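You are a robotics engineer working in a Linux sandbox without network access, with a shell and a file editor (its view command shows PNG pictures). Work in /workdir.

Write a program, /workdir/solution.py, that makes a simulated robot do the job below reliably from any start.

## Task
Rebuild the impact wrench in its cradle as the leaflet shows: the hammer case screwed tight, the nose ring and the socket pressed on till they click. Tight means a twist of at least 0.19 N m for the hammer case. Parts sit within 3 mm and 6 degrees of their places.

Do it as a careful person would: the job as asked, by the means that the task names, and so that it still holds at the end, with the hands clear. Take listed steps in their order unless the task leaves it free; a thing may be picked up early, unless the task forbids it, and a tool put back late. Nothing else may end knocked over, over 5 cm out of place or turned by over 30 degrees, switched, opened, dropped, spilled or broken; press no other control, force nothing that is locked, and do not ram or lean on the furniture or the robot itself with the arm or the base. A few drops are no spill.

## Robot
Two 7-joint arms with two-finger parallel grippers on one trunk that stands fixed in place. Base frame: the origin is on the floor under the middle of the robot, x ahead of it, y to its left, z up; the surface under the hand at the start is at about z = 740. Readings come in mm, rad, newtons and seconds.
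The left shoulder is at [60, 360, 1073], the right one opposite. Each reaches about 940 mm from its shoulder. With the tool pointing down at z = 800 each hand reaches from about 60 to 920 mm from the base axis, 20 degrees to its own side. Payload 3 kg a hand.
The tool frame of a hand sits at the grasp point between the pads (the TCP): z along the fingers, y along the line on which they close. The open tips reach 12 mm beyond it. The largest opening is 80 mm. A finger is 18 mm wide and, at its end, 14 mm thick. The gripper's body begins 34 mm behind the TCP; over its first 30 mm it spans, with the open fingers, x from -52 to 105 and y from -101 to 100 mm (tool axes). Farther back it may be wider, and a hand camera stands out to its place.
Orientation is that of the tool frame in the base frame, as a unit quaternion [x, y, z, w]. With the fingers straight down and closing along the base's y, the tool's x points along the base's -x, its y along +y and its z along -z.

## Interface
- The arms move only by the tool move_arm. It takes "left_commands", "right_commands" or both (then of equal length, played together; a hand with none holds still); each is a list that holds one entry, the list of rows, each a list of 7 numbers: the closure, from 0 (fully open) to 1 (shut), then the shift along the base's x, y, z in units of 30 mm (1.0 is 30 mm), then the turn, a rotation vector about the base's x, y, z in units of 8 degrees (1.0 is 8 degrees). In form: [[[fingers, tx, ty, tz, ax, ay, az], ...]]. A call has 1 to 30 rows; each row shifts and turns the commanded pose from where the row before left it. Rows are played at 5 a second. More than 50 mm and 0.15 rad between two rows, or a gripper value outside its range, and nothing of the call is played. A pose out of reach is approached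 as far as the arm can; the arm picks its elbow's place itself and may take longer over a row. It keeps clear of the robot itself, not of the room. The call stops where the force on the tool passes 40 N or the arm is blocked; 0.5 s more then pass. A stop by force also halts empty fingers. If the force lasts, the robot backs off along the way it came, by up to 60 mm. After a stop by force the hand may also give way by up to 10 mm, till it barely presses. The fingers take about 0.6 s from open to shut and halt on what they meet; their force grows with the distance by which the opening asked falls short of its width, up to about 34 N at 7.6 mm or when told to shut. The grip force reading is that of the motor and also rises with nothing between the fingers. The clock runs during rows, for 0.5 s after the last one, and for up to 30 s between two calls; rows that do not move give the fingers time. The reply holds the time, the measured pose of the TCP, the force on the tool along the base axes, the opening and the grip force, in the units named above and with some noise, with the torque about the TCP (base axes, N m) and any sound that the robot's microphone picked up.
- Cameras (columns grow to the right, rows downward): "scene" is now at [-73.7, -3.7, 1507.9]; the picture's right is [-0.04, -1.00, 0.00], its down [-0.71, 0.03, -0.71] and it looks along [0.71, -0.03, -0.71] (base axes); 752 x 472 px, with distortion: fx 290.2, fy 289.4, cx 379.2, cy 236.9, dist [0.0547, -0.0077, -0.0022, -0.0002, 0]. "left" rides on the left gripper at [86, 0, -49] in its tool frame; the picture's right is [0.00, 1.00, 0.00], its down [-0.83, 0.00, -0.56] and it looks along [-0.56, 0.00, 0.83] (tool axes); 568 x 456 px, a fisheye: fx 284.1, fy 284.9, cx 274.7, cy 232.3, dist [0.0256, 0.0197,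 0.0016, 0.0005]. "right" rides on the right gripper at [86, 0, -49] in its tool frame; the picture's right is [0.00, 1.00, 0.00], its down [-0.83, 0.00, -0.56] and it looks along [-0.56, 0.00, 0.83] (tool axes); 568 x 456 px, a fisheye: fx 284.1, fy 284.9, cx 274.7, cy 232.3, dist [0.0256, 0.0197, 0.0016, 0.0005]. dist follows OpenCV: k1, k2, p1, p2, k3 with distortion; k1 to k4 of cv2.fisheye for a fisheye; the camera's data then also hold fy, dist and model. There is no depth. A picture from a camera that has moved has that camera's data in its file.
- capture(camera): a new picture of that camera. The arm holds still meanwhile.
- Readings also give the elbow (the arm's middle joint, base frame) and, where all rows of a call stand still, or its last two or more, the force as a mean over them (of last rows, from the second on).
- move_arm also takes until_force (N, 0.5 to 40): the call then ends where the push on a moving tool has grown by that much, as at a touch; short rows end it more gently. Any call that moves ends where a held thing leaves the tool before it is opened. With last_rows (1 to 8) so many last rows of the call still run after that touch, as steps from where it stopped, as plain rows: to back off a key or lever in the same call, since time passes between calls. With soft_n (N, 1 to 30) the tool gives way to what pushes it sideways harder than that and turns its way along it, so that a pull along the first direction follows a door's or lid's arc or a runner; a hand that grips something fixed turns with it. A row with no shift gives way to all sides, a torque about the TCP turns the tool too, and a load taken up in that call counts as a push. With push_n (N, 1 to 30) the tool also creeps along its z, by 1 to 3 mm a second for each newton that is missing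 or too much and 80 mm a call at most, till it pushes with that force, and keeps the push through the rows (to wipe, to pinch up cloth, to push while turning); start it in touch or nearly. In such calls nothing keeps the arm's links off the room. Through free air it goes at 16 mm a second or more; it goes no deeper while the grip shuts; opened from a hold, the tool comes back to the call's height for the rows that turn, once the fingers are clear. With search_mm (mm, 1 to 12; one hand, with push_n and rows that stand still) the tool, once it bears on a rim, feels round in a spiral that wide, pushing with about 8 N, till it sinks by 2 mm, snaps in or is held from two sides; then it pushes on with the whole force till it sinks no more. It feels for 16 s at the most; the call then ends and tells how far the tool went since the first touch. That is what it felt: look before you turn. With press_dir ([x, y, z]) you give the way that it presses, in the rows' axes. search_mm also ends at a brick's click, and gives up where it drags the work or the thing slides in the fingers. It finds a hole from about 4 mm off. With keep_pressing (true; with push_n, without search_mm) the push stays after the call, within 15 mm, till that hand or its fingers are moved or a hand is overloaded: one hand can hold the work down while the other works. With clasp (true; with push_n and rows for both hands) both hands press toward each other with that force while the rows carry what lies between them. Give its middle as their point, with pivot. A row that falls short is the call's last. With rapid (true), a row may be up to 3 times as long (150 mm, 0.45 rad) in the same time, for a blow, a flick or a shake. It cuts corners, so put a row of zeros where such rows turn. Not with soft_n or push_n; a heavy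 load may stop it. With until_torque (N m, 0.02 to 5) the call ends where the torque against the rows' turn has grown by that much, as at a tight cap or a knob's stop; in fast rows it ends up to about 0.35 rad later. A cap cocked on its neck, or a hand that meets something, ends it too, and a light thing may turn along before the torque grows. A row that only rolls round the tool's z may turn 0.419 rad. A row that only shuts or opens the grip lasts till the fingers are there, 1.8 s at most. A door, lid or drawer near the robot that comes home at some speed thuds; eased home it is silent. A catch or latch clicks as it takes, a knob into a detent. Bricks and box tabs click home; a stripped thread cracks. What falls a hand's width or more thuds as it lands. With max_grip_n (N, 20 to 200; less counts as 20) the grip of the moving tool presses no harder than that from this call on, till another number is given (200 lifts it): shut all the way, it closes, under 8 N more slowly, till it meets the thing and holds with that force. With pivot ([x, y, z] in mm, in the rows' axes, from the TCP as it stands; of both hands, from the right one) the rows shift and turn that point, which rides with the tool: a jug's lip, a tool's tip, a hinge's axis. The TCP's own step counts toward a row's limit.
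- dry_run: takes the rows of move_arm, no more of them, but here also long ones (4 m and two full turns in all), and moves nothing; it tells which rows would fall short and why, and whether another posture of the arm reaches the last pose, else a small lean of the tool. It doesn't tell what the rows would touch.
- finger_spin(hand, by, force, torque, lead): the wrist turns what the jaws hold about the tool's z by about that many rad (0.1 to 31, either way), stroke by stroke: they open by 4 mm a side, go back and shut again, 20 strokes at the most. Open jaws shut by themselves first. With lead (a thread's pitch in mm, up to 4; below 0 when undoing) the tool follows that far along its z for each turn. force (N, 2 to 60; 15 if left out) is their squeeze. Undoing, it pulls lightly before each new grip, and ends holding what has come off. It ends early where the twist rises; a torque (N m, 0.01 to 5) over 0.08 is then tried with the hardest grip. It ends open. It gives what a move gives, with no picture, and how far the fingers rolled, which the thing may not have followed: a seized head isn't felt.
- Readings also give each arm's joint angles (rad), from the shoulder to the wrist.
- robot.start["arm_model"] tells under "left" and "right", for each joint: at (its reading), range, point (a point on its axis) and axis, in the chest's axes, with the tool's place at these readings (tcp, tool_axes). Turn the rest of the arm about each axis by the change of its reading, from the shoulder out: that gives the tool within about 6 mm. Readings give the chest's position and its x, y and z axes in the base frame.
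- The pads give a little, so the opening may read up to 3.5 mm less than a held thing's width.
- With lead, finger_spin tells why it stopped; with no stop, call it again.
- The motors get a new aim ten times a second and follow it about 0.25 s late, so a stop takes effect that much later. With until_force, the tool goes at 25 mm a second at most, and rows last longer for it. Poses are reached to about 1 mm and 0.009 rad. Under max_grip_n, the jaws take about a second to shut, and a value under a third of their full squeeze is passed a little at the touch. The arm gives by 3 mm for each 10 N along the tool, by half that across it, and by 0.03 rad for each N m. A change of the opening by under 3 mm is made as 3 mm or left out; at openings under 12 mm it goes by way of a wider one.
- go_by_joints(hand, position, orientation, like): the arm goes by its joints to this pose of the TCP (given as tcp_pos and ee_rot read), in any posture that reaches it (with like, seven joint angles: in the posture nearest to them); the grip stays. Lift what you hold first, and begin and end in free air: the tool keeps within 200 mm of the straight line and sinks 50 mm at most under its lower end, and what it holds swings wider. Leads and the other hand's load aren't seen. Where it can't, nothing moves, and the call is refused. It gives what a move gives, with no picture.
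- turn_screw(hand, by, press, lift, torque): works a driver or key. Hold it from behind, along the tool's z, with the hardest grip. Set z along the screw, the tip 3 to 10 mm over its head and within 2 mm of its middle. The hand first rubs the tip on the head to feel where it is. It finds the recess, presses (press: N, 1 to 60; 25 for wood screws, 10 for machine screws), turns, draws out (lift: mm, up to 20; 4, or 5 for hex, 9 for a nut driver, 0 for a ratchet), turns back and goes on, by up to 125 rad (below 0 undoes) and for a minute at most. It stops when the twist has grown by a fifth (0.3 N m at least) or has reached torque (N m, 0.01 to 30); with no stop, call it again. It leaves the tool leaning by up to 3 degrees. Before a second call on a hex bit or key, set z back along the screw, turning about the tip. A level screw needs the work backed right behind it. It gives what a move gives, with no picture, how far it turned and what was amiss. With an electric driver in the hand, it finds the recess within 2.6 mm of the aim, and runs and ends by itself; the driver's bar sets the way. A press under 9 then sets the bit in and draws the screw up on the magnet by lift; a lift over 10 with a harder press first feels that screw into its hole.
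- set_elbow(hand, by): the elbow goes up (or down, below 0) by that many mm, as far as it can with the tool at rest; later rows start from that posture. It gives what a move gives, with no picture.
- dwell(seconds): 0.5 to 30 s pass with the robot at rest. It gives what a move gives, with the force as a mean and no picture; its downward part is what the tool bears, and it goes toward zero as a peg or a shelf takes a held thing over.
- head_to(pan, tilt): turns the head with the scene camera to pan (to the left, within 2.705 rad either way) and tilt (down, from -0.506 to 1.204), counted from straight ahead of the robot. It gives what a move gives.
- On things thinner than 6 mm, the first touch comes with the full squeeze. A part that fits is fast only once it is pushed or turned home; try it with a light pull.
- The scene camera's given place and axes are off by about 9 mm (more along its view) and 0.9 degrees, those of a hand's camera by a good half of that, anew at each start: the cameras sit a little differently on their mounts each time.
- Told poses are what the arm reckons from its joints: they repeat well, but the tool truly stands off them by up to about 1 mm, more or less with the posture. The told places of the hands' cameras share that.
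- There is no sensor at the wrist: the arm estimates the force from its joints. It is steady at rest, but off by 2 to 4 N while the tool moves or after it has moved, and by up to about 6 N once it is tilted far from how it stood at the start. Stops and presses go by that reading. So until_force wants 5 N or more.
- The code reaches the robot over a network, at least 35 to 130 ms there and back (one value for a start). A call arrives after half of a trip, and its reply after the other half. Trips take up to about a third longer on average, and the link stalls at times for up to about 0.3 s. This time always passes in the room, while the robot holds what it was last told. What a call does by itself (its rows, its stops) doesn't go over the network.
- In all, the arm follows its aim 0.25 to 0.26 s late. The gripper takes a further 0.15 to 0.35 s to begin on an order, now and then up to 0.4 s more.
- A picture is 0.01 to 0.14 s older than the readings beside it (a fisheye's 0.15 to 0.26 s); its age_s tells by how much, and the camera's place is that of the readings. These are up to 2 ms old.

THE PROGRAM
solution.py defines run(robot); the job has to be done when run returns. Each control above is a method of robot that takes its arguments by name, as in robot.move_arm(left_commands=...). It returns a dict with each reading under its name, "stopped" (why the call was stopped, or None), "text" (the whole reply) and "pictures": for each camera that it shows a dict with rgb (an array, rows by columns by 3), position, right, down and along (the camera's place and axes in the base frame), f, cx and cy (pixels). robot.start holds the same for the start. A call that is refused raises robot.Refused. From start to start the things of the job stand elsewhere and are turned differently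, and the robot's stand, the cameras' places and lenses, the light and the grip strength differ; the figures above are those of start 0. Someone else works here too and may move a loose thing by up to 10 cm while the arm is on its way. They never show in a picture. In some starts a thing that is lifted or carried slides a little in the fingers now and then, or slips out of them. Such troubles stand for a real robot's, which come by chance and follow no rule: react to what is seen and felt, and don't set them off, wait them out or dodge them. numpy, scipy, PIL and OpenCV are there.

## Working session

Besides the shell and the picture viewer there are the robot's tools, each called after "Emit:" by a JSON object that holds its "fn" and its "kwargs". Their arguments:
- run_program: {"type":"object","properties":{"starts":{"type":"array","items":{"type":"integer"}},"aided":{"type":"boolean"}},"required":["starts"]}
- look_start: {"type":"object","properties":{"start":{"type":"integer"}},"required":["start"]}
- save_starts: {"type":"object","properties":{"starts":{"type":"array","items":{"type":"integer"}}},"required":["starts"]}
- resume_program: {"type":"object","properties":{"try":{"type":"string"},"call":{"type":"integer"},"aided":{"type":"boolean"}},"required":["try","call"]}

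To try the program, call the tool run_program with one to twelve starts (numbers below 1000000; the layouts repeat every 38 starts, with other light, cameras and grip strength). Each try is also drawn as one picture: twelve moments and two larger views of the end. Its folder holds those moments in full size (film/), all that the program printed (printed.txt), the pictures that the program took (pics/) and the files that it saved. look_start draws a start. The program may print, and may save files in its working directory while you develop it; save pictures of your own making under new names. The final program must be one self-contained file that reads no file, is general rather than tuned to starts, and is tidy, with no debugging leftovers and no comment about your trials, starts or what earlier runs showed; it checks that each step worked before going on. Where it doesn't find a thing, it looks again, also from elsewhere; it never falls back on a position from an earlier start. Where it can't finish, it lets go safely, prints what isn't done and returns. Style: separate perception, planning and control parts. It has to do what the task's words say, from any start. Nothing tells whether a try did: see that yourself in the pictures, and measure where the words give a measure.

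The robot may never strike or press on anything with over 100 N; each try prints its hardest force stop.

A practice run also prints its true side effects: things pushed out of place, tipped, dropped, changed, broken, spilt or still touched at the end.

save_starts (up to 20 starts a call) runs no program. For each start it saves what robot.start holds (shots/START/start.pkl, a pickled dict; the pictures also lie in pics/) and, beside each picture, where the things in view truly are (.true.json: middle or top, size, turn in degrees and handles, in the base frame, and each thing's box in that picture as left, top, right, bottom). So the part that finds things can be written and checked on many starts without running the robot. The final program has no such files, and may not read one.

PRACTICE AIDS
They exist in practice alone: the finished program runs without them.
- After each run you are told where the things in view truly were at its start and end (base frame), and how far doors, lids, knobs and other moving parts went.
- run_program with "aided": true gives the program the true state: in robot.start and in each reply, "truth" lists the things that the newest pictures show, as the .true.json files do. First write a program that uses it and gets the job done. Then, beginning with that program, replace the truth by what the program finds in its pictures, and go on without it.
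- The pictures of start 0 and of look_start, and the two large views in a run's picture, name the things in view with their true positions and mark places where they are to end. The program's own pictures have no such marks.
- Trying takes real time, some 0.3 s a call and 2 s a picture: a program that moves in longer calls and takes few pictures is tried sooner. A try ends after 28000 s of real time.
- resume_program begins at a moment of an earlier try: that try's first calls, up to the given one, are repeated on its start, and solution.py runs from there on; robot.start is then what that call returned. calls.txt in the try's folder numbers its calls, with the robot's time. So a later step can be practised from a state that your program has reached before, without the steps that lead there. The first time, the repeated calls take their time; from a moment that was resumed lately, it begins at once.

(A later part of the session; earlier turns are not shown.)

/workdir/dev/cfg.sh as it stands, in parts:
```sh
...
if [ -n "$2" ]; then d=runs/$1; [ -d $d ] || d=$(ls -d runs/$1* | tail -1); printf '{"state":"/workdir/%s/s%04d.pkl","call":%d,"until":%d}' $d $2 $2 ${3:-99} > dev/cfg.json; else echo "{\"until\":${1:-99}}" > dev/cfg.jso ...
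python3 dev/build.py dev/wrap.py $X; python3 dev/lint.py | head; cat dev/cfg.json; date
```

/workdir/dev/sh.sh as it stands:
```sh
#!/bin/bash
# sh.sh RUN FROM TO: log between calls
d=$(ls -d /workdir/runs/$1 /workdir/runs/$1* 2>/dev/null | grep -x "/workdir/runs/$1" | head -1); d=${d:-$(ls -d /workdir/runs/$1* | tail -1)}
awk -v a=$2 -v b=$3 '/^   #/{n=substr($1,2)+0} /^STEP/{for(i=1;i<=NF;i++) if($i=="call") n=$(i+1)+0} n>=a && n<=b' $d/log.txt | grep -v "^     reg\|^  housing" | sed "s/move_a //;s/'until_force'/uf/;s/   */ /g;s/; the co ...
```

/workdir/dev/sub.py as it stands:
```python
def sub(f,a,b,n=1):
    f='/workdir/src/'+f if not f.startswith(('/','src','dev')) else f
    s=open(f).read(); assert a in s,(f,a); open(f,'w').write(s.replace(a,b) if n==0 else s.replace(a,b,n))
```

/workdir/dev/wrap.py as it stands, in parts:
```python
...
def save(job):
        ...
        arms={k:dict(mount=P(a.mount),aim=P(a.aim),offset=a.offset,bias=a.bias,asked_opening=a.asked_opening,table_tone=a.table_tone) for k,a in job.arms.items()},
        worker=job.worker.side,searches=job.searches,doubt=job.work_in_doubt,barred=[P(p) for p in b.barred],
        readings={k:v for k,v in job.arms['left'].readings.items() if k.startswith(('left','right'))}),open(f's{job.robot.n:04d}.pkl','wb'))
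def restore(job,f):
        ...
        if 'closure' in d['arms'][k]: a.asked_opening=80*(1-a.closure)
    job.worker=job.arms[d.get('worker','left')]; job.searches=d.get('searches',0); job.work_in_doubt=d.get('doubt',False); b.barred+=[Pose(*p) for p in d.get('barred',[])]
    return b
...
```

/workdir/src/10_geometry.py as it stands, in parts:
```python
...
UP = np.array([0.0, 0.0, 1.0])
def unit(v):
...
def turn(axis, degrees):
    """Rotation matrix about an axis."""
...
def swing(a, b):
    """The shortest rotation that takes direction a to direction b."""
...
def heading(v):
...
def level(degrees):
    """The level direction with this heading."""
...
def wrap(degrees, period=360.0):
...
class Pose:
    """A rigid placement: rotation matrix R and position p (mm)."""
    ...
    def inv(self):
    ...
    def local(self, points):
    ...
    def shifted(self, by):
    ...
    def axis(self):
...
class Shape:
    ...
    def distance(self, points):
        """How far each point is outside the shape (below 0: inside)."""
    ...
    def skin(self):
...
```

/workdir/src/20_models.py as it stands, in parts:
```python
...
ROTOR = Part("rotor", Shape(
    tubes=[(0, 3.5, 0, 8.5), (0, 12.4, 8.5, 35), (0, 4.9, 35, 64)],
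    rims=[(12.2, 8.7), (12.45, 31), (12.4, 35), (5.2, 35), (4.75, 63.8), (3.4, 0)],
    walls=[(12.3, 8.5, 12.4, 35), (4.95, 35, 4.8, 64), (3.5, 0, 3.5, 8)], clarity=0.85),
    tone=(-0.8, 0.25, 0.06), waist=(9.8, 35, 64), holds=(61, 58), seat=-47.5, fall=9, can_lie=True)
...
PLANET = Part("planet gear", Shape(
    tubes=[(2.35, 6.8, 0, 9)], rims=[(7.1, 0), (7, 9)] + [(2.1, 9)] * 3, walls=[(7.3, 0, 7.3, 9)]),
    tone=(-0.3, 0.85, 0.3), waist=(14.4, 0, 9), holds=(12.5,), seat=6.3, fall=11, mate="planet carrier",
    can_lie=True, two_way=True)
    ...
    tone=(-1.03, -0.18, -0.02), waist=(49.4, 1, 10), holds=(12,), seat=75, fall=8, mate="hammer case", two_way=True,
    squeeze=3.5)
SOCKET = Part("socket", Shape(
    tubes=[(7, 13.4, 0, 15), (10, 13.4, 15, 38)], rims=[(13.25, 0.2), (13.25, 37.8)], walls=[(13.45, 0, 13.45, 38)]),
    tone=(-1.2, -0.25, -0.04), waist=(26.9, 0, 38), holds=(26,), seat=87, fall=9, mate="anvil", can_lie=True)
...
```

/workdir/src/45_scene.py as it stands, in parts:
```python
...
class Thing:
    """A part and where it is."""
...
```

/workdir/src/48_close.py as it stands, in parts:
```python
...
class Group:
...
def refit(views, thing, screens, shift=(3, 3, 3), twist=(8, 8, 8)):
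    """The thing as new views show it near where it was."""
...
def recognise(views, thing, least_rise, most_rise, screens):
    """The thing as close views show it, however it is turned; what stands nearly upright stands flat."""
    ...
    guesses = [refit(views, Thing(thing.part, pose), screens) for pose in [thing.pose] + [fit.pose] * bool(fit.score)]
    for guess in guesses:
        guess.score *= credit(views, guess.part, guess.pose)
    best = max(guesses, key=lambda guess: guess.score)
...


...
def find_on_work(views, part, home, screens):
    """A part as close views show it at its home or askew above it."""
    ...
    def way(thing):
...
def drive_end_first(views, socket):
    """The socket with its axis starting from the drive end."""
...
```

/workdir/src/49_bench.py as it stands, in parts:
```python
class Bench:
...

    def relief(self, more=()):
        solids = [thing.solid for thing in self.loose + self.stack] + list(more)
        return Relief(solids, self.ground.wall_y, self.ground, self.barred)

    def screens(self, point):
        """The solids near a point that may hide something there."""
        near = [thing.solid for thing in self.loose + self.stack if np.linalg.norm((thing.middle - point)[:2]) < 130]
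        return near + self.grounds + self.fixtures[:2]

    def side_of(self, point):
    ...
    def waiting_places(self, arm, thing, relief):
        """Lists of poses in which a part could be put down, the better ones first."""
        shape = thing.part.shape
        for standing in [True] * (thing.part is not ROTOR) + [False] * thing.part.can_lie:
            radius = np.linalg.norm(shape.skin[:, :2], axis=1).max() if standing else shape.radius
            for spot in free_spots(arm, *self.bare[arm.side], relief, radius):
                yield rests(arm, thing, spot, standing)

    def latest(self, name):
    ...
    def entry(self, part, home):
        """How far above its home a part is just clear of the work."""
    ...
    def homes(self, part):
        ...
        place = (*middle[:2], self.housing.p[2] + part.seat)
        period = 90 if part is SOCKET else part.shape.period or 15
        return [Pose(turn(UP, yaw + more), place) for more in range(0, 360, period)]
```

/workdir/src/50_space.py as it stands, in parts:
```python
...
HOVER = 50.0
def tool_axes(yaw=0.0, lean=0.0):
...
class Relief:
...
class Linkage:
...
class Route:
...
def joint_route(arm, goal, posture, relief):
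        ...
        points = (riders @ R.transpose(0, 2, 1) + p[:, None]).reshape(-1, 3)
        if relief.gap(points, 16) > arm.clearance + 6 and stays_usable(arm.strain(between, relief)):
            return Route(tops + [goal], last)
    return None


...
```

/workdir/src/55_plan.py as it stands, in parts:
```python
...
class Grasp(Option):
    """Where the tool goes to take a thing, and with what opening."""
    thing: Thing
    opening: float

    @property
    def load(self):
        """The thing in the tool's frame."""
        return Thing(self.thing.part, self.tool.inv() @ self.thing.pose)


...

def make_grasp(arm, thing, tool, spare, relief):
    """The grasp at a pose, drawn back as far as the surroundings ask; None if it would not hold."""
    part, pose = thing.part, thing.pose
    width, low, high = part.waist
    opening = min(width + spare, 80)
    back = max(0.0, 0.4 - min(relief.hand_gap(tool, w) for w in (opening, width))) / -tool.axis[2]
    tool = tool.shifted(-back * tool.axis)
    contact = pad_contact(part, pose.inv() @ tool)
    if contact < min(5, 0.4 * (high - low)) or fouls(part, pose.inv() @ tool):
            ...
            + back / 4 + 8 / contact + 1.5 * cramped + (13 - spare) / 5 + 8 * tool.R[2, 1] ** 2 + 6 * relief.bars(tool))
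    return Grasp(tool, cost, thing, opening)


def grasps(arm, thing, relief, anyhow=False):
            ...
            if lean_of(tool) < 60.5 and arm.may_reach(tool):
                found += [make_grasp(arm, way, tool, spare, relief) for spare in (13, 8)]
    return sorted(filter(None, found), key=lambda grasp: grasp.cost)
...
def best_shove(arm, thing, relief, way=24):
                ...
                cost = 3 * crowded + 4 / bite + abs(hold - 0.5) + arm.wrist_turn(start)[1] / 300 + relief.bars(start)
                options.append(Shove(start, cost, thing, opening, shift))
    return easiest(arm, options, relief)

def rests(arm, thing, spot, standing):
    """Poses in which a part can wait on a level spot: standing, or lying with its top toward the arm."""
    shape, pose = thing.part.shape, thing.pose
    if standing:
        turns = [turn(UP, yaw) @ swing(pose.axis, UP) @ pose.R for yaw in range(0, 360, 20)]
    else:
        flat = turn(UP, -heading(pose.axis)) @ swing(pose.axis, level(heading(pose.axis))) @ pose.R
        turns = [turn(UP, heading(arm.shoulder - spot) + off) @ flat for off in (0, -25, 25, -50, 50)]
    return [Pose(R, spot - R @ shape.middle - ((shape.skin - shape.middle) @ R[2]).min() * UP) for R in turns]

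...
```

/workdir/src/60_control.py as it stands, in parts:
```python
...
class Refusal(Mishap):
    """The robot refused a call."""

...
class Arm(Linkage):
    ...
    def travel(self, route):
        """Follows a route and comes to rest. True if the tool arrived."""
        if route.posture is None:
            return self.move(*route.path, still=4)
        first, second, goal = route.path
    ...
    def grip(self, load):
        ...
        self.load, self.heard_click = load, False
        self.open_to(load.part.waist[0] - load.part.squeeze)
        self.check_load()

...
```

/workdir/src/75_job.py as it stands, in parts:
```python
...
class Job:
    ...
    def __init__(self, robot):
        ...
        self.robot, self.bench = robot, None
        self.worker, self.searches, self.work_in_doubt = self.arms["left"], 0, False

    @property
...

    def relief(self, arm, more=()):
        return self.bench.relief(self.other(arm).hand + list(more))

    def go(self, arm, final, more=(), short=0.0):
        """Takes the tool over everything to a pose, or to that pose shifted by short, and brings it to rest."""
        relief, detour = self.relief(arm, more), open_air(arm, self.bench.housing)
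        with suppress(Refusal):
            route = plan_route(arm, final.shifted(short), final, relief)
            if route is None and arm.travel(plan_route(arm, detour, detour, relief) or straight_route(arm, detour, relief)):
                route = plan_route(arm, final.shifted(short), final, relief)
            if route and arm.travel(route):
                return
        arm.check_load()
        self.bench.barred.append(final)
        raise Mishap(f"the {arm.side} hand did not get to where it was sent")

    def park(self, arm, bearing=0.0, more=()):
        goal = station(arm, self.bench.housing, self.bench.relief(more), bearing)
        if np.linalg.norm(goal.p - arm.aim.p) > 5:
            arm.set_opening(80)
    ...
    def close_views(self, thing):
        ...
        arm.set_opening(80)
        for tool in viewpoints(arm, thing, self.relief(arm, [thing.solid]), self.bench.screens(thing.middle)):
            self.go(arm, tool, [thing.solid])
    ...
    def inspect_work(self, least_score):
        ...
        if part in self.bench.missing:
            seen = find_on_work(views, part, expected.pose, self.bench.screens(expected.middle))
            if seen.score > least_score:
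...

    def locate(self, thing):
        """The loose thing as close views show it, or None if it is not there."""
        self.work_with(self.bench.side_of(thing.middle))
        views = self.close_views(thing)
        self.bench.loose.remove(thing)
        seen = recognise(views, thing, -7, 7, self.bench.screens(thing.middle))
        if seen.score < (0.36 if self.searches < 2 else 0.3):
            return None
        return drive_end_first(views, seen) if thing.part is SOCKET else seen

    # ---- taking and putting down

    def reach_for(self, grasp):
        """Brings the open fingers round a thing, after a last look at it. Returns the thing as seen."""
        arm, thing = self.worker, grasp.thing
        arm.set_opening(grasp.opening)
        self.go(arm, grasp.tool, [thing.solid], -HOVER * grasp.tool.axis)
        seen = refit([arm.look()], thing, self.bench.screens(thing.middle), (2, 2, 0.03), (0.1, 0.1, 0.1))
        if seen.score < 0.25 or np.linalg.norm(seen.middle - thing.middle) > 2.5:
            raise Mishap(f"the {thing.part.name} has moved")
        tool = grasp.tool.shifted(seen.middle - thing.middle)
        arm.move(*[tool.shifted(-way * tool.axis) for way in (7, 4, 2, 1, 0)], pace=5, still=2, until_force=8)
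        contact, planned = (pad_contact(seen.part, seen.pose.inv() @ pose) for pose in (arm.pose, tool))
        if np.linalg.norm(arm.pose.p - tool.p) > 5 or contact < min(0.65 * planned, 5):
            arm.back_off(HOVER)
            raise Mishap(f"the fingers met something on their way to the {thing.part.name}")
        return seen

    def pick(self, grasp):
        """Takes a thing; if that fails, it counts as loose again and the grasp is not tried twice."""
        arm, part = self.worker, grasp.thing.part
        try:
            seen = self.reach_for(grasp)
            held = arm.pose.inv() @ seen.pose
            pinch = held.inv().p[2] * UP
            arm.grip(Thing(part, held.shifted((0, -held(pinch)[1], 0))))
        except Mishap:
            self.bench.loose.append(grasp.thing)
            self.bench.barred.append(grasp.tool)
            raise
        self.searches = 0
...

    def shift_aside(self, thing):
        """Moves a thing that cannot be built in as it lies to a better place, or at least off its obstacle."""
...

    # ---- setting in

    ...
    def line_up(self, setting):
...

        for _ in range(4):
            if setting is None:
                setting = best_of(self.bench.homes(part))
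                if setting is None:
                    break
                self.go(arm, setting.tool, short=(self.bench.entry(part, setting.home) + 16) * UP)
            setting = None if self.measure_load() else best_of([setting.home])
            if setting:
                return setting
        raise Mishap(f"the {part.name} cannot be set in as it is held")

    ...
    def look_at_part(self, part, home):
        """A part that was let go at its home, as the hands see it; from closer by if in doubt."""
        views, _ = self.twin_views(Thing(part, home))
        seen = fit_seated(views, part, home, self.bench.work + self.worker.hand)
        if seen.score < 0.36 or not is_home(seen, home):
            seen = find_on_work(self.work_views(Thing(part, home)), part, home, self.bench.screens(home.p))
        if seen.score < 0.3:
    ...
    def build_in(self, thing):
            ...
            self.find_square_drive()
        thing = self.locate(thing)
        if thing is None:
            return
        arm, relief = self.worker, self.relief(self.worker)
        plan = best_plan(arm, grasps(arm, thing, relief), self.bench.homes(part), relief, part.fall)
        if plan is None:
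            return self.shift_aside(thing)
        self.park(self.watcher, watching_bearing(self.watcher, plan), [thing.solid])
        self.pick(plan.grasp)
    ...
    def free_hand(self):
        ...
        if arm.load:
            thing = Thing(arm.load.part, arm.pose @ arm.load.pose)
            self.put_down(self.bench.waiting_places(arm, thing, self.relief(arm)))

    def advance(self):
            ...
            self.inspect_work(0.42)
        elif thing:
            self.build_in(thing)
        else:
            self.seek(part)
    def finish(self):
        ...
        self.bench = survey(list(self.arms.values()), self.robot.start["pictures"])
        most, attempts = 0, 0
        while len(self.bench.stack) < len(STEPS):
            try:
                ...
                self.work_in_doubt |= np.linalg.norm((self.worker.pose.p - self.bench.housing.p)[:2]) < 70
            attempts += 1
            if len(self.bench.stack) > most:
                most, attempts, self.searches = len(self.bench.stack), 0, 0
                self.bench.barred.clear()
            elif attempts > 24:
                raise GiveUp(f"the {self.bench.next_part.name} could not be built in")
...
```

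```bash
cd /workdir && dev/sh.sh 029_start4 124 275 150 | grep -v "PRINT\|^ #[0-9]* l[0-9]* \[.*w\(79\|80\)\|^ #[0-9]* r[0-9]* \["; python3 - <<'EOF'
import glob,cv2,numpy as np
F=[f for r,a,b in (('029_start4',150,245),('029_start4',475,478),('029_start5',480,483),('029_start2',425,445),('029_start7',370,388)) for f in sorted(glob.glob(f'/workdir/runs/{r}/t0*.png')) if a<=int(f.split('/')[-1][1:5])<=b and (a==150 or 'held' in f)]
T=[cv2.imread(f) for f in F]; c=6
while len(T)%c: T.append(T[0]*0)
cv2.imwrite('/workdir/pics/a.png',np.vstack([np.hstack(T[i:i+c]) for i in range(0,len(T),c)]))
EOF
```

```text
STEP 5 planet gear call 124 t=251s cpu=56
 rec planet [775.35 257.06 754.38] t0.0@164 y0.0 s0.59
 plan cost 2.5 grasp [775.35 257.06 766.88] lean 0 yaw -46 home [659.51 11.03 821.03] t0.0@0 y-14.9 fall 0.1
 #130 l8 [774.8 256.2 816.6] F[0. 1.5 -0.7] w27.5 E357,1213 q-0.3,0.9 
 reach_f planet [775.48 257.05 754.38] t0.0@132 y0.0 s0.65
 #132 l15 {uf: 8} [775.5 256.7 766.1] F[-0.2 2.5 0.7] w27.5 E354,1184 q-0.3,0.8 
 #133 l4 [775.5 256.7 766.1] F[-0.3 2.6 0.8] w12.8 E354,1184 q-0.3,0.8 
 #134 l18 [736. 172.8 799.1] F[1. 0.6 0.5] w0.0 E326,1222 q-0.3,0.8 stopped in row 6 (left hand): the held thing left the tool 
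 #135 l4 [736. 172.6 799.2] F[0.9 0.6 -0.2] w9.9 E327,1222 q-0.3,0.8 
 MISHAP the fingers do not hold the planet gear
STEP 5 planet gear call 135 t=264s cpu=58
 rec planet [775.12 335.27 754.54] t0.0@60 y-0.0 s0.56
 plan cost 2.4 grasp [775.12 335.27 767.04] lean 0 yaw -45 home [659.51 11.03 821.03] t0.0@0 y-14.9 fall 0.1
 #140 l12 [775.4 334.6 816.7] F[1.8 0.3 -0.9] w27.0 E383,1221 q-0.2,0.8 
 reach_f planet [775.39 334.98 754.54] t0.0@145 y-0.0 s0.61
 #142 l15 {uf: 8} [775.2 334.7 767.3] F[1.2 1.4 0.9] w27.0 E382,1192 q-0.2,0.8 
 #143 l4 [775.2 334.7 767.3] F[1.2 1.4 0.9] w12.8 E382,1192 q-0.2,0.8 
 #144 l21 [659.4 10.2 864.6] F[0.7 2.4 0.5] w12.8 E271,1259 q-0.3,0.9 
 held planet [658.75 11.69 852.57] t0.6@129 y-14.8 s0.61
 slid [1.46 0.03 -0.8 ] [0.01 -0.53 -0. ]
 #147 l6 [660.3 9. 851.6] F[0.4 1.2 0.3] w12.8 E267,1251 q-0.3,0.9 
 #148 l17 {uf: 6} [660.8 9. 834.5] F[-0.6 2.7 4.6] w12.8 E265,1242 q-0.3,0.8 
 #149 l4 [660.8 9. 834.6] F[0.5 1.7 0.6] w20.9 E265,1242 q-0.3,0.8 
 #150 l9 [660.4 9. 881.8] F[0.4 1.4 -0.7] w20.9 E270,1264 q-0.3,0.9 
 seated planet [660.35 10.68 821.52] t0.0@-100 y-14.9 s0.47
 off [0.85 -0.34 0.48]
STEP 6 planet gear call 152 t=287s cpu=61
 SEARCH left ['planet gear']
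 found planet gear [754. 210. 754.] t3 s0.71
STEP 6 planet gear call 176 t=313s cpu=66
 rec planet [752.3 209.44 748.89] t0.0@164 y-90.2 s0.01
STEP 6 planet gear call 180 t=318s cpu=67
 seated planet [659.21 -9.82 821.02] t0.0@-160 y0.1 s0.01
 off [-0.04 0.11 -0.02]
 rec planet [658.76 -9.21 822.47] t0.0@-115 y0.1 s0.00
 verify_ planet [665.68 -0.22 817.14] t0.1@102 y117.3 s0.63
 SEARCH right ['planet gear']
STEP 6 planet gear call 209 t=353s cpu=75
 SEARCH left ['planet gear']
 found planet gear [689. 185. 754.] t1 s0.76
STEP 6 planet gear call 234 t=384s cpu=80
 rec planet [689.18 185.45 749.8 ] t0.0@156 y-90.0 s0.64
 plan cost 5.4 grasp [689.18 185.45 762.3 ] lean 0 yaw -54 home [659.25 -9.93 821.03] t0.0@0 y-164.9 fall 9.6
 #239 l10 [689.9 185.2 812.2] F[-0.4 0.9 -1. ] w27.3 E250,1265 q0.3,0.7 
 reach_f planet [689.38 185.44 749.8 ] t0.0@77 y-90.0 s0.63
 #241 l15 {uf: 8} [689.5 185.1 762.3] F[0.4 0.2 0.7] w27.3 E245,1236 q0.3,0.6 
 #242 l4 [689.5 185.1 762.3] F[0.4 0.4 0.7] w12.8 E245,1236 q0.3,0.6 
 #243 l17 [679.8 121.1 795.5] F[0.2 1.7 -0.9] w0.0 E235,1251 q0.2,0.7 stopped in row 5 (left hand): the held thing left the tool 
 #244 l4 [679.5 121.2 795.3] F[-1.1 1.5 -0.7] w9.9 E235,1251 q0.2,0.7 
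 MISHAP the fingers do not hold the planet gear
STEP 6 planet gear call 244 t=398s cpu=84
 swing [0.73 0.92 -0.65 1.26 0.53 0.8 0.07] > [0.21 0.62 -0.01 1.56 0. 0.96 1.08]
 #262 go_by_ l0 [745. 216.2 921.4] F[1.7 0.9 -0.7] w80.0 E307,1282 q0.0,1.0 
 SEARCH left ['planet gear']
 found planet gear [686. 132. 745.] t1 s0.75
STEP 6 planet gear call 270 t=429s cpu=89
 rec planet [685.22 132.36 740.72] t0.0@-5 y0.0 s0.62
 plan cost 3.8 grasp [685.22 132.36 753.22] lean 0 yaw -65 home [659.25 -9.93 821.03] t0.0@0 y-59.9 fall 0.1
 #275 l11 [685.7 131.4 804.2] F[0.4 0.9 0.9] w27.3 E304,1252 q-0.2,0.7 
 reach_f planet [685.46 132.35 740.72] t0.0@-114 y0.0 s0.64
```

View /workdir/pics/a.png

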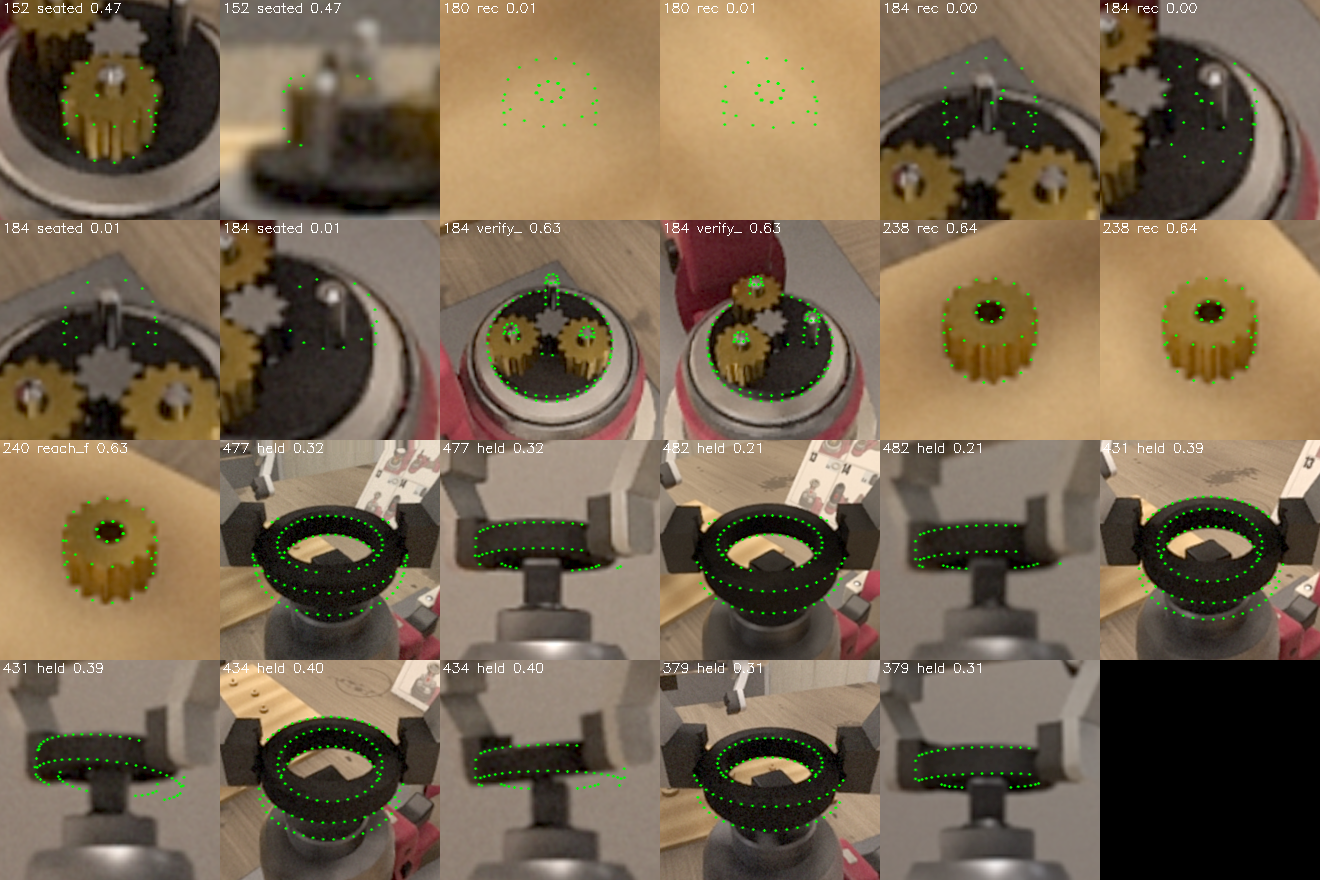

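```bash
cd /workdir && dev/sh.sh 029_start2 0 62 150 | grep  "found\|rec\|STEP"; echo; dev/sh.sh 029_start7 0 400 150 | grep "found\|rec \|STEP 1[0-9]\|STEP 9"; cat dev/t29.py
```

```text
 found cam shaft [581. 211. 774.] t2 s0.64
 found stator [573. 326. 762.] t20 s0.64
 found planet gear [791. 297. 758.] t2 s0.58
 found planet gear [782. 338. 758.] t3 s0.57
 found planet carrier [693. 286. 763.] t15 s0.56
 found planet gear [780. 260. 759.] t4 s0.52
 found bearing plate [681. 238. 755.] t1 s0.51
 found rotor [874. 234. 751.] t91 s0.48
 found ring gear [794. 149. 751.] t14 s0.44
 found socket [709. -424. 754.] t91 s0.74
 found hammer case [774. -125. 770.] t90 s0.70
 found spring [845. -244. 752.] t2 s0.69
 found nose ring [770. -305. 755.] t0 s0.67
 found thrust washer [689. -261. 759.] t1 s0.65
 found hammer [618. -312. 763.] t2 s0.62
 found anvil [677. -126. 750.] t97 s0.56
 found spring seat [619. -203. 762.] t2 s0.52
STEP 0 stator call 30 t=129s cpu=33
 rec stator [575.2 324.38 746.79] t15.7@176 y179.8 s0.07
STEP 0 stator call 35 t=144s cpu=35
 found stator [525. 366. 757.] t0 s0.63
STEP 0 stator call 59 t=175s cpu=40
 rec stator [524.99 365.56 740.7 ] t0.0@164 y-0.1 s0.53

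 found planet gear [788. 288. 759.] t1 s0.67
 found planet gear [777. 251. 759.] t3 s0.64
 found stator [575. 361. 762.] t18 s0.63
 found planet gear [779. 329. 759.] t2 s0.63
 found cam shaft [785. 165. 774.] t0 s0.58
 found bearing plate [606. 217. 755.] t1 s0.58
 found ring gear [841. 255. 752.] t15 s0.56
 found planet carrier [673. 205. 759.] t1 s0.55
 found rotor [626. 112. 752.] t91 s0.51
 found nose ring [775. -310. 755.] t0 s0.75
 found socket [759. -485. 754.] t91 s0.74
 found thrust washer [697. -262. 759.] t1 s0.72
 found spring [760. -149. 755.] t24 s0.66
 found hammer case [892. -118. 769.] t91 s0.64
 found hammer [527. -333. 754.] t1 s0.63
 found spring seat [630. -200. 761.] t1 s0.54
 found anvil [693. -150. 768.] t22 s0.50
 rec stator [579.9 358.45 747.25] t18.5@156 y144.4 s0.60
 rec rotor [629.18 144.6 753.54] t91.2@-95 y-95.0 s0.41
 rec rotor [675.3 442.85 752.44] t89.2@140 y139.5 s0.59
 rec rotor [677.37 444.48 752.54] t89.4@143 y142.6 s0.52
 rec bearing [605.68 216.88 749.65] t0.0@-120 y159.8 s0.51
 rec planet [673.72 205.05 749.8 ] t0.0@-136 y78.2 s0.59
 rec planet [788.76 288.33 754.91] t0.0@174 y180.0 s0.58
 rec planet [777.88 250.58 754.87] t0.0@-87 y-0.2 s0.55
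 rec planet [779.77 328.63 754.97] t0.0@-6 y-89.9 s0.51
 rec ring ge [839.27 254.82 746.08] t14.9@-2 y-71.0 s0.60
 rec cam sha [785.38 165.39 750.3 ] t0.0@-169 y105.4 s0.59
STEP 9 spring seat call 212 t=375s cpu=84
 rec spring [629.73 -199.94 757.06] t0.0@85 y0.0 s0.54
STEP 10 spring call 232 t=403s cpu=88
 rec spring [759.56 -152.82 745.86] t23.8@92 y74.1 s0.60
STEP 11 hammer call 249 t=427s cpu=91
 rec hammer [526.44 -333.36 740.04] t0.0@114 y98.6 s0.54
STEP 12 anvil call 267 t=454s cpu=95
 rec anvil [693.13 -158.22 748.24] t22.1@91 y168.0 s0.46
STEP 13 thrust washer call 284 t=477s cpu=98
 rec thrust [697.01 -262.36 757.37] t0.0@-125 y-180.0 s0.68
STEP 14 hammer case call 302 t=507s cpu=102
 rec hammer [868. -78.48 770.8 ] t90.7@-58 y-58.2 s0.54
STEP 14 hammer case call 314 t=525s cpu=105
 rec hammer [765.47 -155.66 799.9 ] t114.6@-76 y-75.6 s0.19
STEP 14 hammer case call 318 t=530s cpu=106
 found hammer case [794. -189. 769.] t92 s0.51
 found nose ring [708. -349. 751.] t2 s0.44
STEP 14 hammer case call 344 t=565s cpu=117
 rec hammer [803.68 -143.97 770.44] t91.1@-102 y-101.8 s0.52
STEP 15 nose ring call 368 t=663s cpu=121
 rec nose ri [706.86 -345.98 749.74] t0.0@-57 y-0.0 s0.58
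STEP 16 socket call 389 t=695s cpu=125
 rec socket [740.13 -482.48 754.44] t88.6@-9 y-8.8 s0.58
from st import *
from sv import survey
import t22
for s in map(int,sys.argv[1:]):
    D,H,B,L,box=t22.scene(s); b=Bench(H,B,L); T=truth(s)
    for h,wanted in(('left',STEPS[:9]),('right',STEPS[9:])):
        t0=time.time(); b.explore(h,D[h],wanted,False); print(s,h,f'{time.time()-t0:.0f}s',end=' ')
    for f in b.loose:
        ts=[t for t in T if t['name']==t22.TN.get(f.part.name,f.part.name)]
        if ts:
            t=min(ts,key=lambda t:np.linalg.norm(f.middle-t['centre'])); e=f.middle-t['centre']
            if np.linalg.norm(e)>3 or abs(f.pose.tilt-t['tilt'])>5: print('!!',f.part.name,e.round(),round(f.pose.tilt),t['tilt'],end=' ')
    print('missing',[p.name for p in b.missing],'min',round(min(f.score for f in b.loose),2))
    P=lambda p:(p.R,p.p)
    os.makedirs(f'/workdir/runs/sim{s}_',exist_ok=True)
    pickle.dump(dict(housing=P(b.housing),boards=[P(p) for _,p in B],leaflet=P(L),loose=[(t.part.name,t.pose.R,t.pose.p,t.score) for t in b.loose],stack=[],bare={k:(c.points[0,0],m) for k,(c,m) in b.bare.items()}),open(f'/workdir/runs/sim{s}_/s0000.pkl','wb'))
```

```bash
cd /workdir && python3 - <<'EOF'
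import sys,re; sys.path.insert(0,'dev')
from sub import sub
# 1 joint route within what go_by_joints allows
sub('50_space.py',"""        if relief.gap(points, 16) > arm.clearance + 6 and stays_usable(arm.strain(between, relief)):
            return Route(tops + [goal], last)
""","""        line = np.linspace(p[0], p[-1], 20)
        direct = np.linalg.norm(p[:, None] - line, axis=-1).min(1).max() < 180 and p[:, 2].min() > line[:, 2].min() - 42
        if direct and relief.gap(points, 16) > arm.clearance + 6 and stays_usable(arm.strain(between, relief)):
            return Route(tops + [goal], last)
""")
s=open('src/75_job.py').read()
a=s.index('    def go(self, arm'); b=s.index('    def park(')
s=s[:a]+'''    def go(self, arm, final, more=(), short=0.0):
        """Takes the tool over everything to a pose, or to that pose shifted by short, and brings it to rest."""
        relief, goal, arrived = self.relief(arm, more), final.shifted(short), False
        try:
            arrived = arm.travel(plan_route(arm, goal, final, relief))
        except Refusal:
            detour = open_air(arm, self.bench.housing)
            with suppress(Refusal):
                arrived = (arm.travel(plan_route(arm, detour, detour, relief) or straight_route(arm, detour, relief))
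                           and arm.travel(plan_route(arm, goal, final, relief)))
        if not arrived:
            arm.check_load()
            self.bench.barred.append(final)
            raise Mishap(f"the {arm.side} hand did not get to where it was sent")

'''+s[b:]
a=s.index('    def shift_aside('); b=s.index('    # ---- setting in')
s=s[:a]+'''    def relocate(self, thing):
        """Moves a thing to a place from which it is easier to build in. Tells whether that could be planned."""
        arm = self.worker
        places = self.bench.waiting_places(arm, thing, self.bench.relief([thing.solid]))
        plan = relocation(arm, thing, places, self.bench.homes(thing.part), self.relief(arm))
        if plan:
            self.pick(plan.grasp)
            self.put_down([[plan.setting.home]])
        return bool(plan)

    def shove(self, thing):
        """Pushes a thing toward free room. Tells whether that could be planned."""
        arm = self.worker
        shove = best_shove(arm, thing, self.relief(arm))
        if shove:
            self.bench.barred.append(shove.tool)
            self.reach_for(shove)
            arm.move(arm.aim.shifted(shove.shift), pace=2, still=3, until_force=10)
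            pushed = thing.pose.shifted(0.85 * (arm.pose.p - shove.tool.p) * (1, 1, 0))
            self.bench.loose.append(Thing(thing.part, pushed, 0.4))
            arm.move(arm.aim.shifted(-2 * unit(shove.shift)), still=2)
            arm.back_off(HOVER)
        return bool(shove)

    def shift_aside(self, thing):
        """Deals with a thing that cannot be built in as it lies: moves it, or else what is in the fingers' way."""
        if self.relocate(thing):
            return
        neighbour = self.bench.obstacle(self.worker, thing)
        if neighbour is None and self.shove(thing):
            return
        self.bench.loose.append(thing)
        neighbour = neighbour and self.locate(neighbour)
        if neighbour and (self.relocate(neighbour) or self.shove(neighbour)):
            return
        self.bench.loose += [neighbour] * bool(neighbour)
        raise Mishap(f"the {thing.part.name} cannot be taken as it lies")

'''+s[b:]
open('src/75_job.py','w').write(s)
sub('60_control.py','''        if route.posture is None:
''','''        if route is None:
            raise Refusal("there is no way")
        if route.posture is None:
''')
sub('60_control.py','''    """The robot refused a call."""''','''    """A move could not even be begun."""''')
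EOF
grep -n "loose" src/75_job.py
```

```text
120:        """The loose thing as close views show it, or None if it is not there."""
123:        self.bench.loose.remove(thing)
148:        """Takes a thing; if that fails, it counts as loose again and the grasp is not tried twice."""
156:            self.bench.loose.append(grasp.thing)
169:                self.bench.loose.append(Thing(load.part, setting.home, 0.4))
192:            self.bench.loose.append(Thing(thing.part, pushed, 0.4))
204:        self.bench.loose.append(thing)
208:        self.bench.loose += [neighbour] * bool(neighbour)
336:        """One attempt to bring a loose thing into its place."""
370:        thing = next((thing for thing in self.bench.loose if thing.part is part), None)
```

```bash
cd /workdir && python3 - <<'EOF'
import sys,re; sys.path.insert(0,'dev')
from sub import sub
s=open('src/75_job.py').read()
a=s.index('    def locate(self'); b=s.index('    # ---- setting in')
s=s[:a]+'''    def locate(self, thing):
        """Corrects a loose thing's pose by close views, or else forgets it. Tells whether it is there."""
        self.work_with(self.bench.side_of(thing.middle))
        views = self.close_views(thing)
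        seen = recognise(views, thing, -7, 7, self.bench.screens(thing))
        if seen.score < (0.36 if self.searches < 2 else 0.3):
            self.bench.loose.remove(thing)
            return False
        thing.pose, thing.score = (drive_end_first(views, seen) if thing.part is SOCKET else seen).pose, seen.score
        return True

    # ---- taking and putting down

    def reach_for(self, grasp):
        """Brings the open fingers round a thing, after a last look at it. Returns the thing as seen."""
        arm, thing = self.worker, Thing(grasp.thing.part, grasp.tool @ grasp.load.pose)
        arm.set_opening(grasp.opening)
        self.go(arm, grasp.tool, short=-HOVER * grasp.tool.axis)
        seen = refit([arm.look()], thing, self.bench.screens(grasp.thing), (2, 2, 0.03), (0.1, 0.1, 0.1))
        if seen.score < 0.25 or np.linalg.norm(seen.middle - thing.middle) > 2.5:
            raise Mishap(f"the {thing.part.name} has moved")
        tool = grasp.tool.shifted(seen.middle - thing.middle)
        arm.move(*[tool.shifted(-way * tool.axis) for way in (7, 4, 2, 1, 0)], pace=5, still=2, until_force=8)
        contact, planned = (pad_contact(seen.part, seen.pose.inv() @ pose) for pose in (arm.pose.shifted(tool.axis), tool))
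        if np.linalg.norm(arm.pose.p - tool.p) > 5 or contact < min(0.8 * planned, 6):
            arm.back_off(HOVER)
            raise Mishap(f"the fingers met something on their way to the {thing.part.name}")
        return seen

    def pick(self, grasp):
        """Takes a loose thing; a grasp that fails is not tried twice."""
        arm = self.worker
        try:
            seen = self.reach_for(grasp)
            held = arm.pose.inv() @ seen.pose
            pinch = held.inv().p[2] * UP
            arm.grip(Thing(seen.part, held.shifted((0, -held(pinch)[1], 0))))
        except Mishap:
            self.bench.barred.append(grasp.tool)
            raise
        self.bench.loose.remove(grasp.thing)
        self.searches = 0

    def put_down(self, choices):
        """Sets the load on the bench, in the first of the listed places that the hand can reach."""
        arm, load = self.worker, self.worker.load
        for homes in choices:
            setting = best_setting(arm, load, homes, self.relief(arm), 8)
            if setting:
                self.go(arm, setting.tool, short=20 * UP)
                arm.move(setting.tool.shifted((setting.fall - 1.5) * UP), pace=1.5, still=2, until_force=5)
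                self.bench.loose.append(Thing(load.part, setting.home, 0.4))
                return arm.let_go(HOVER)
        raise GiveUp(f"there is no place to put the {load.part.name} down")

    def relocate(self, thing):
        """Moves a thing to a place from which it is easier to build in. Tells whether there was a way."""
        arm = self.worker
        places = self.bench.waiting_places(arm, thing, self.relief(arm))
        plan = relocation(arm, thing, places, self.bench.homes(thing.part), self.relief(arm, but=thing))
        if plan:
            self.pick(plan.grasp)
            self.put_down([[plan.setting.home]])
        return bool(plan)

    def shove(self, thing):
        """Pushes a thing toward free room. Tells whether there was a way."""
        arm = self.worker
        shove = best_shove(arm, thing, self.relief(arm, but=thing))
        if shove:
            self.bench.barred.append(shove.tool)
            self.reach_for(shove)
            arm.move(arm.aim.shifted(shove.shift), pace=2, still=3, until_force=10)
            thing.pose = thing.pose.shifted(0.85 * (arm.pose.p - shove.tool.p) * (1, 1, 0))
            arm.move(arm.aim.shifted(-2 * unit(shove.shift)), still=2)
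            arm.back_off(HOVER)
        return bool(shove)

    def shift_aside(self, thing):
        """Moves a thing that cannot be built in as it lies, or else a neighbour that is in the way."""
        for mover in [thing] + self.bench.neighbours(thing):
            if (mover is thing or self.locate(mover)) and (self.relocate(mover) or self.shove(mover)):
                return
        raise Mishap(f"the {thing.part.name} cannot be taken as it lies")

'''+s[b:]
open('src/75_job.py','w').write(s)
J='75_job.py'
sub(J,'''    def relief(self, arm, more=()):
        return self.bench.relief(self.other(arm).hand + list(more))
''','''    def relief(self, arm, more=(), but=None):
        return self.bench.relief(self.other(arm).hand + list(more), but)
''')
sub(J,"self.relief(arm, [thing.solid]), self.bench.screens(thing.middle)):","self.relief(arm, [thing.solid]), self.bench.screens(thing)):")
sub(J,"self.bench.screens(expected.middle))","self.bench.screens(expected))")
sub(J,"""        views, _ = self.twin_views(Thing(part, home))
""","""        expected = Thing(part, home)
        views, _ = self.twin_views(expected)
""")
sub(J,"find_on_work(self.work_views(Thing(part, home)), part, home, self.bench.screens(home.p))","find_on_work(self.work_views(expected), part, home, self.bench.screens(expected))")
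sub(J,"""        thing = self.locate(thing)
        if thing is None:
            return
        arm, relief = self.worker, self.relief(self.worker)
""","""        if not self.locate(thing):
            return
        arm, relief = self.worker, self.relief(self.worker, but=thing)
""")
sub(J,"self.park(self.watcher, watching_bearing(self.watcher, plan), [thing.solid])","self.park(self.watcher, watching_bearing(self.watcher, plan))")
sub(J,"""            thing = Thing(arm.load.part, arm.pose @ arm.load.pose)
""","""            thing = Thing(arm.load.part, Pose(tool_axes()) @ arm.load.pose)
""")
sub(J,"""        for _ in range(4):
            if setting is None:
                setting = best_of(self.bench.homes(part))
                if setting is None:
                    break
                self.go(arm, setting.tool, short=(self.bench.entry(part, setting.home) + 16) * UP)
            setting = None if self.measure_load() else best_of([setting.home])
            if setting:
                return setting
""","""        in_place = setting is not None
        for _ in range(4):
            setting = setting or best_of(self.bench.homes(part))
            if setting is None:
                break
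            if not in_place:
                self.go(arm, setting.tool, short=(self.bench.entry(part, setting.home) + 16) * UP)
            slid, in_place = self.measure_load(), False
            setting = best_of([setting.home])
            if setting and not slid:
                return setting
""")
sub(J,"""        elif thing:
            self.build_in(thing)
""","""        elif thing and self.attempts % 6 == 5:
            self.search(self.bench.side_of(thing.middle), ASIDES[self.attempts // 6 % len(ASIDES)])
        elif thing:
            self.build_in(thing)
""")
sub(J,"""        most, attempts = 0, 0
""","""        most = 0
""")
sub(J,"""            attempts += 1
            if len(self.bench.stack) > most:
                most, attempts, self.searches = len(self.bench.stack), 0, 0
                self.bench.barred.clear()
            elif attempts > 24:""","""            self.attempts += 1
            if len(self.bench.stack) > most:
                most, self.attempts, self.searches = len(self.bench.stack), 0, 0
                self.bench.barred.clear()
            elif self.attempts > 28:""")
sub(J,"""        self.worker, self.searches, self.work_in_doubt = self.arms["left"], 0, False
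""","""        self.worker, self.attempts, self.searches, self.work_in_doubt = self.arms["left"], 0, 0, False
""")
B='49_bench.py'
sub(B,"""    def relief(self, more=()):
        solids = [thing.solid for thing in self.loose + self.stack] + list(more)
""","""    def relief(self, more=(), but=None):
        solids = [thing.solid for thing in self.loose + self.stack if thing is not but] + list(more)
""")
sub(B,"""    def screens(self, point):
        \"\"\"The solids near a point that may hide something there.\"\"\"
        near = [thing.solid for thing in self.loose + self.stack if np.linalg.norm((thing.middle - point)[:2]) < 130]
        return near + self.grounds + self.fixtures[:2]
""","""    def screens(self, thing):
        \"\"\"The solids that may hide a thing.\"\"\"
        near = [other.solid for other in self.loose + self.stack
                if other is not thing and np.linalg.norm((other.middle - thing.middle)[:2]) < 130]
        return near + self.grounds + self.fixtures[:2]

    def neighbours(self, thing):
        \"\"\"The loose things that may keep the fingers from a thing, the nearest first.\"\"\"
        gaps = {other: other.part.shape.distance(other.pose.local(thing.pose(thing.part.shape.skin))).min()
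                for other in self.loose if other is not thing}
        return [other for other in sorted(gaps, key=gaps.get) if gaps[other] < 50]
""")
sub(B,"""        for standing in [True] * (thing.part is not ROTOR) + [False] * thing.part.can_lie:
            radius = np.linalg.norm(shape.skin[:, :2], axis=1).max() if standing else shape.radius
            for spot in free_spots(arm, *self.bare[arm.side], relief, radius):
                yield rests(arm, thing, spot, standing)
""","""        for tilt in [0] * (thing.part is not ROTOR) + [90] * thing.part.can_lie + [thing.pose.tilt]:
            radius = shape.radius if tilt else np.linalg.norm(shape.skin[:, :2], axis=1).max()
            for spot in free_spots(arm, *self.bare[arm.side], relief, radius):
                yield rests(arm, thing, spot, tilt)
""")
sub(B,"""        period = 90 if part is SOCKET else part.shape.period or 15
""","""        period = {SOCKET: 90, PLANET: 5}.get(part, part.shape.period or 15)
""")
P='55_plan.py'
sub(P,'''def rests(arm, thing, spot, standing):
    """Poses in which a part can wait on a level spot: standing, or lying with its top toward the arm."""
    shape, pose = thing.part.shape, thing.pose
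    if standing:
        turns = [turn(UP, yaw) @ swing(pose.axis, UP) @ pose.R for yaw in range(0, 360, 20)]
    else:
        flat = turn(UP, -heading(pose.axis)) @ swing(pose.axis, level(heading(pose.axis))) @ pose.R
        turns = [turn(UP, heading(arm.shoulder - spot) + off) @ flat for off in (0, -25, 25, -50, 50)]
''','''def rests(arm, thing, spot, tilt):
    """Poses with this tilt in which a part can wait on a level spot; if it lies, its top is toward the arm."""
    shape, pose = thing.part.shape, thing.pose
    tilted = turn((0, 1, 0), tilt - pose.tilt) @ turn(UP, -heading(pose.axis)) @ pose.R
    yaws = (0, -25, 25, -50, 50) if tilt == 90 else range(0, 360, 20)
    turns = [turn(UP, heading(arm.shoulder - spot) + yaw) @ tilted for yaw in yaws]
''')
sub(P,'''    """Where the tool goes to take a thing, and with what opening."""
    thing: Thing
    opening: float

    @property
    def load(self):
        """The thing in the tool's frame."""
        return Thing(self.thing.part, self.tool.inv() @ self.thing.pose)
''','''    """Where the tool goes to take a thing, how that then is in the tool's frame, and the opening."""
    thing: Thing
    load: Thing
    opening: float
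''')
sub(P,'''def make_grasp(arm, thing, tool, spare, relief):
    """The grasp at a pose, drawn back as far as the surroundings ask; None if it would not hold."""
    part, pose = thing.part, thing.pose
    width, low, high = part.waist
    opening = min(width + spare, 80)
    back = max(0.0, 0.4 - min(relief.hand_gap(tool, w) for w in (opening, width))) / -tool.axis[2]
    tool = tool.shifted(-back * tool.axis)
''','''def make_grasp(arm, thing, pose, tool, spare, relief):
    """The grasp at a tool pose, drawn back as far as the surroundings ask; None if it would not hold."""
    def way_back(clearance):
        return max(0.0, clearance - gap) / -tool.axis[2]

    part, (width, low, high) = thing.part, thing.part.waist
    opening = min(width + spare, 80)
    gap = min(relief.hand_gap(tool, w) for w in (opening, width))
    ample = pad_contact(part, pose.inv() @ tool.shifted(-way_back(2.4) * tool.axis)) >= 5
    back = way_back(1.4 if ample else 0.4)
    tool = tool.shifted(-back * tool.axis)
''')
sub(P,"    return Grasp(tool, cost, thing, opening)\n","    return Grasp(tool, cost, thing, Thing(part, tool.inv() @ pose), opening)\n")
sub(P,"make_grasp(arm, way, tool, spare, relief)","make_grasp(arm, thing, way.pose, tool, spare, relief)")
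sub(P,"Shove(start, cost, thing, opening, shift)","Shove(start, cost, thing, Thing(thing.part, start.inv() @ thing.pose), opening, shift)")
sub('20_models.py','squeeze=3.5','squeeze=3.0')
sub('60_control.py','''        self.open_to(load.part.waist[0] - load.part.squeeze)
''','''        self.set_opening(load.part.waist[0] - load.part.squeeze)
        if not self.move(still=4):
            self.move(self.aim.shifted(0.8 * UP), still=4)
''')
sub('48_close.py','''    for guess in guesses:
        guess.score *= credit''','''    guesses += [refit(views, guess.upturned, screens) for guess in guesses if guess.pose.tilt > 130]
    for guess in guesses:
        guess.score *= credit''')
sub('dev/wrap.py',"searches=job.searches,","searches=job.searches,attempts=job.attempts,")
sub('dev/wrap.py',"job.searches=d.get('searches',0);","job.searches=d.get('searches',0); job.attempts=d.get('attempts',0);")
EOF
sed -n 1,75p src/10_geometry.py | grep -n "def \|tilt" ; grep -n "def tilt" -A3 src/10_geometry.py
```

```text
8:def unit(v):
13:def turn(axis, degrees):
18:def swing(a, b):
26:def angle_between(a, b):
30:def heading(v):
34:def level(degrees):
39:def wrap(degrees, period=360.0):
46:    def __init__(self, R=None, p=(0, 0, 0)):
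50:    def __matmul__(self, other):
53:    def __call__(self, points):
56:    def inv(self):
59:    def local(self, points):
62:    def shifted(self, by):
65:    def turned(self, R, about):
69:    def axis(self):
73:    def tilt(self):
73:    def tilt(self):
74-        return angle_between(self.axis, UP)
75-
76-    @property
```

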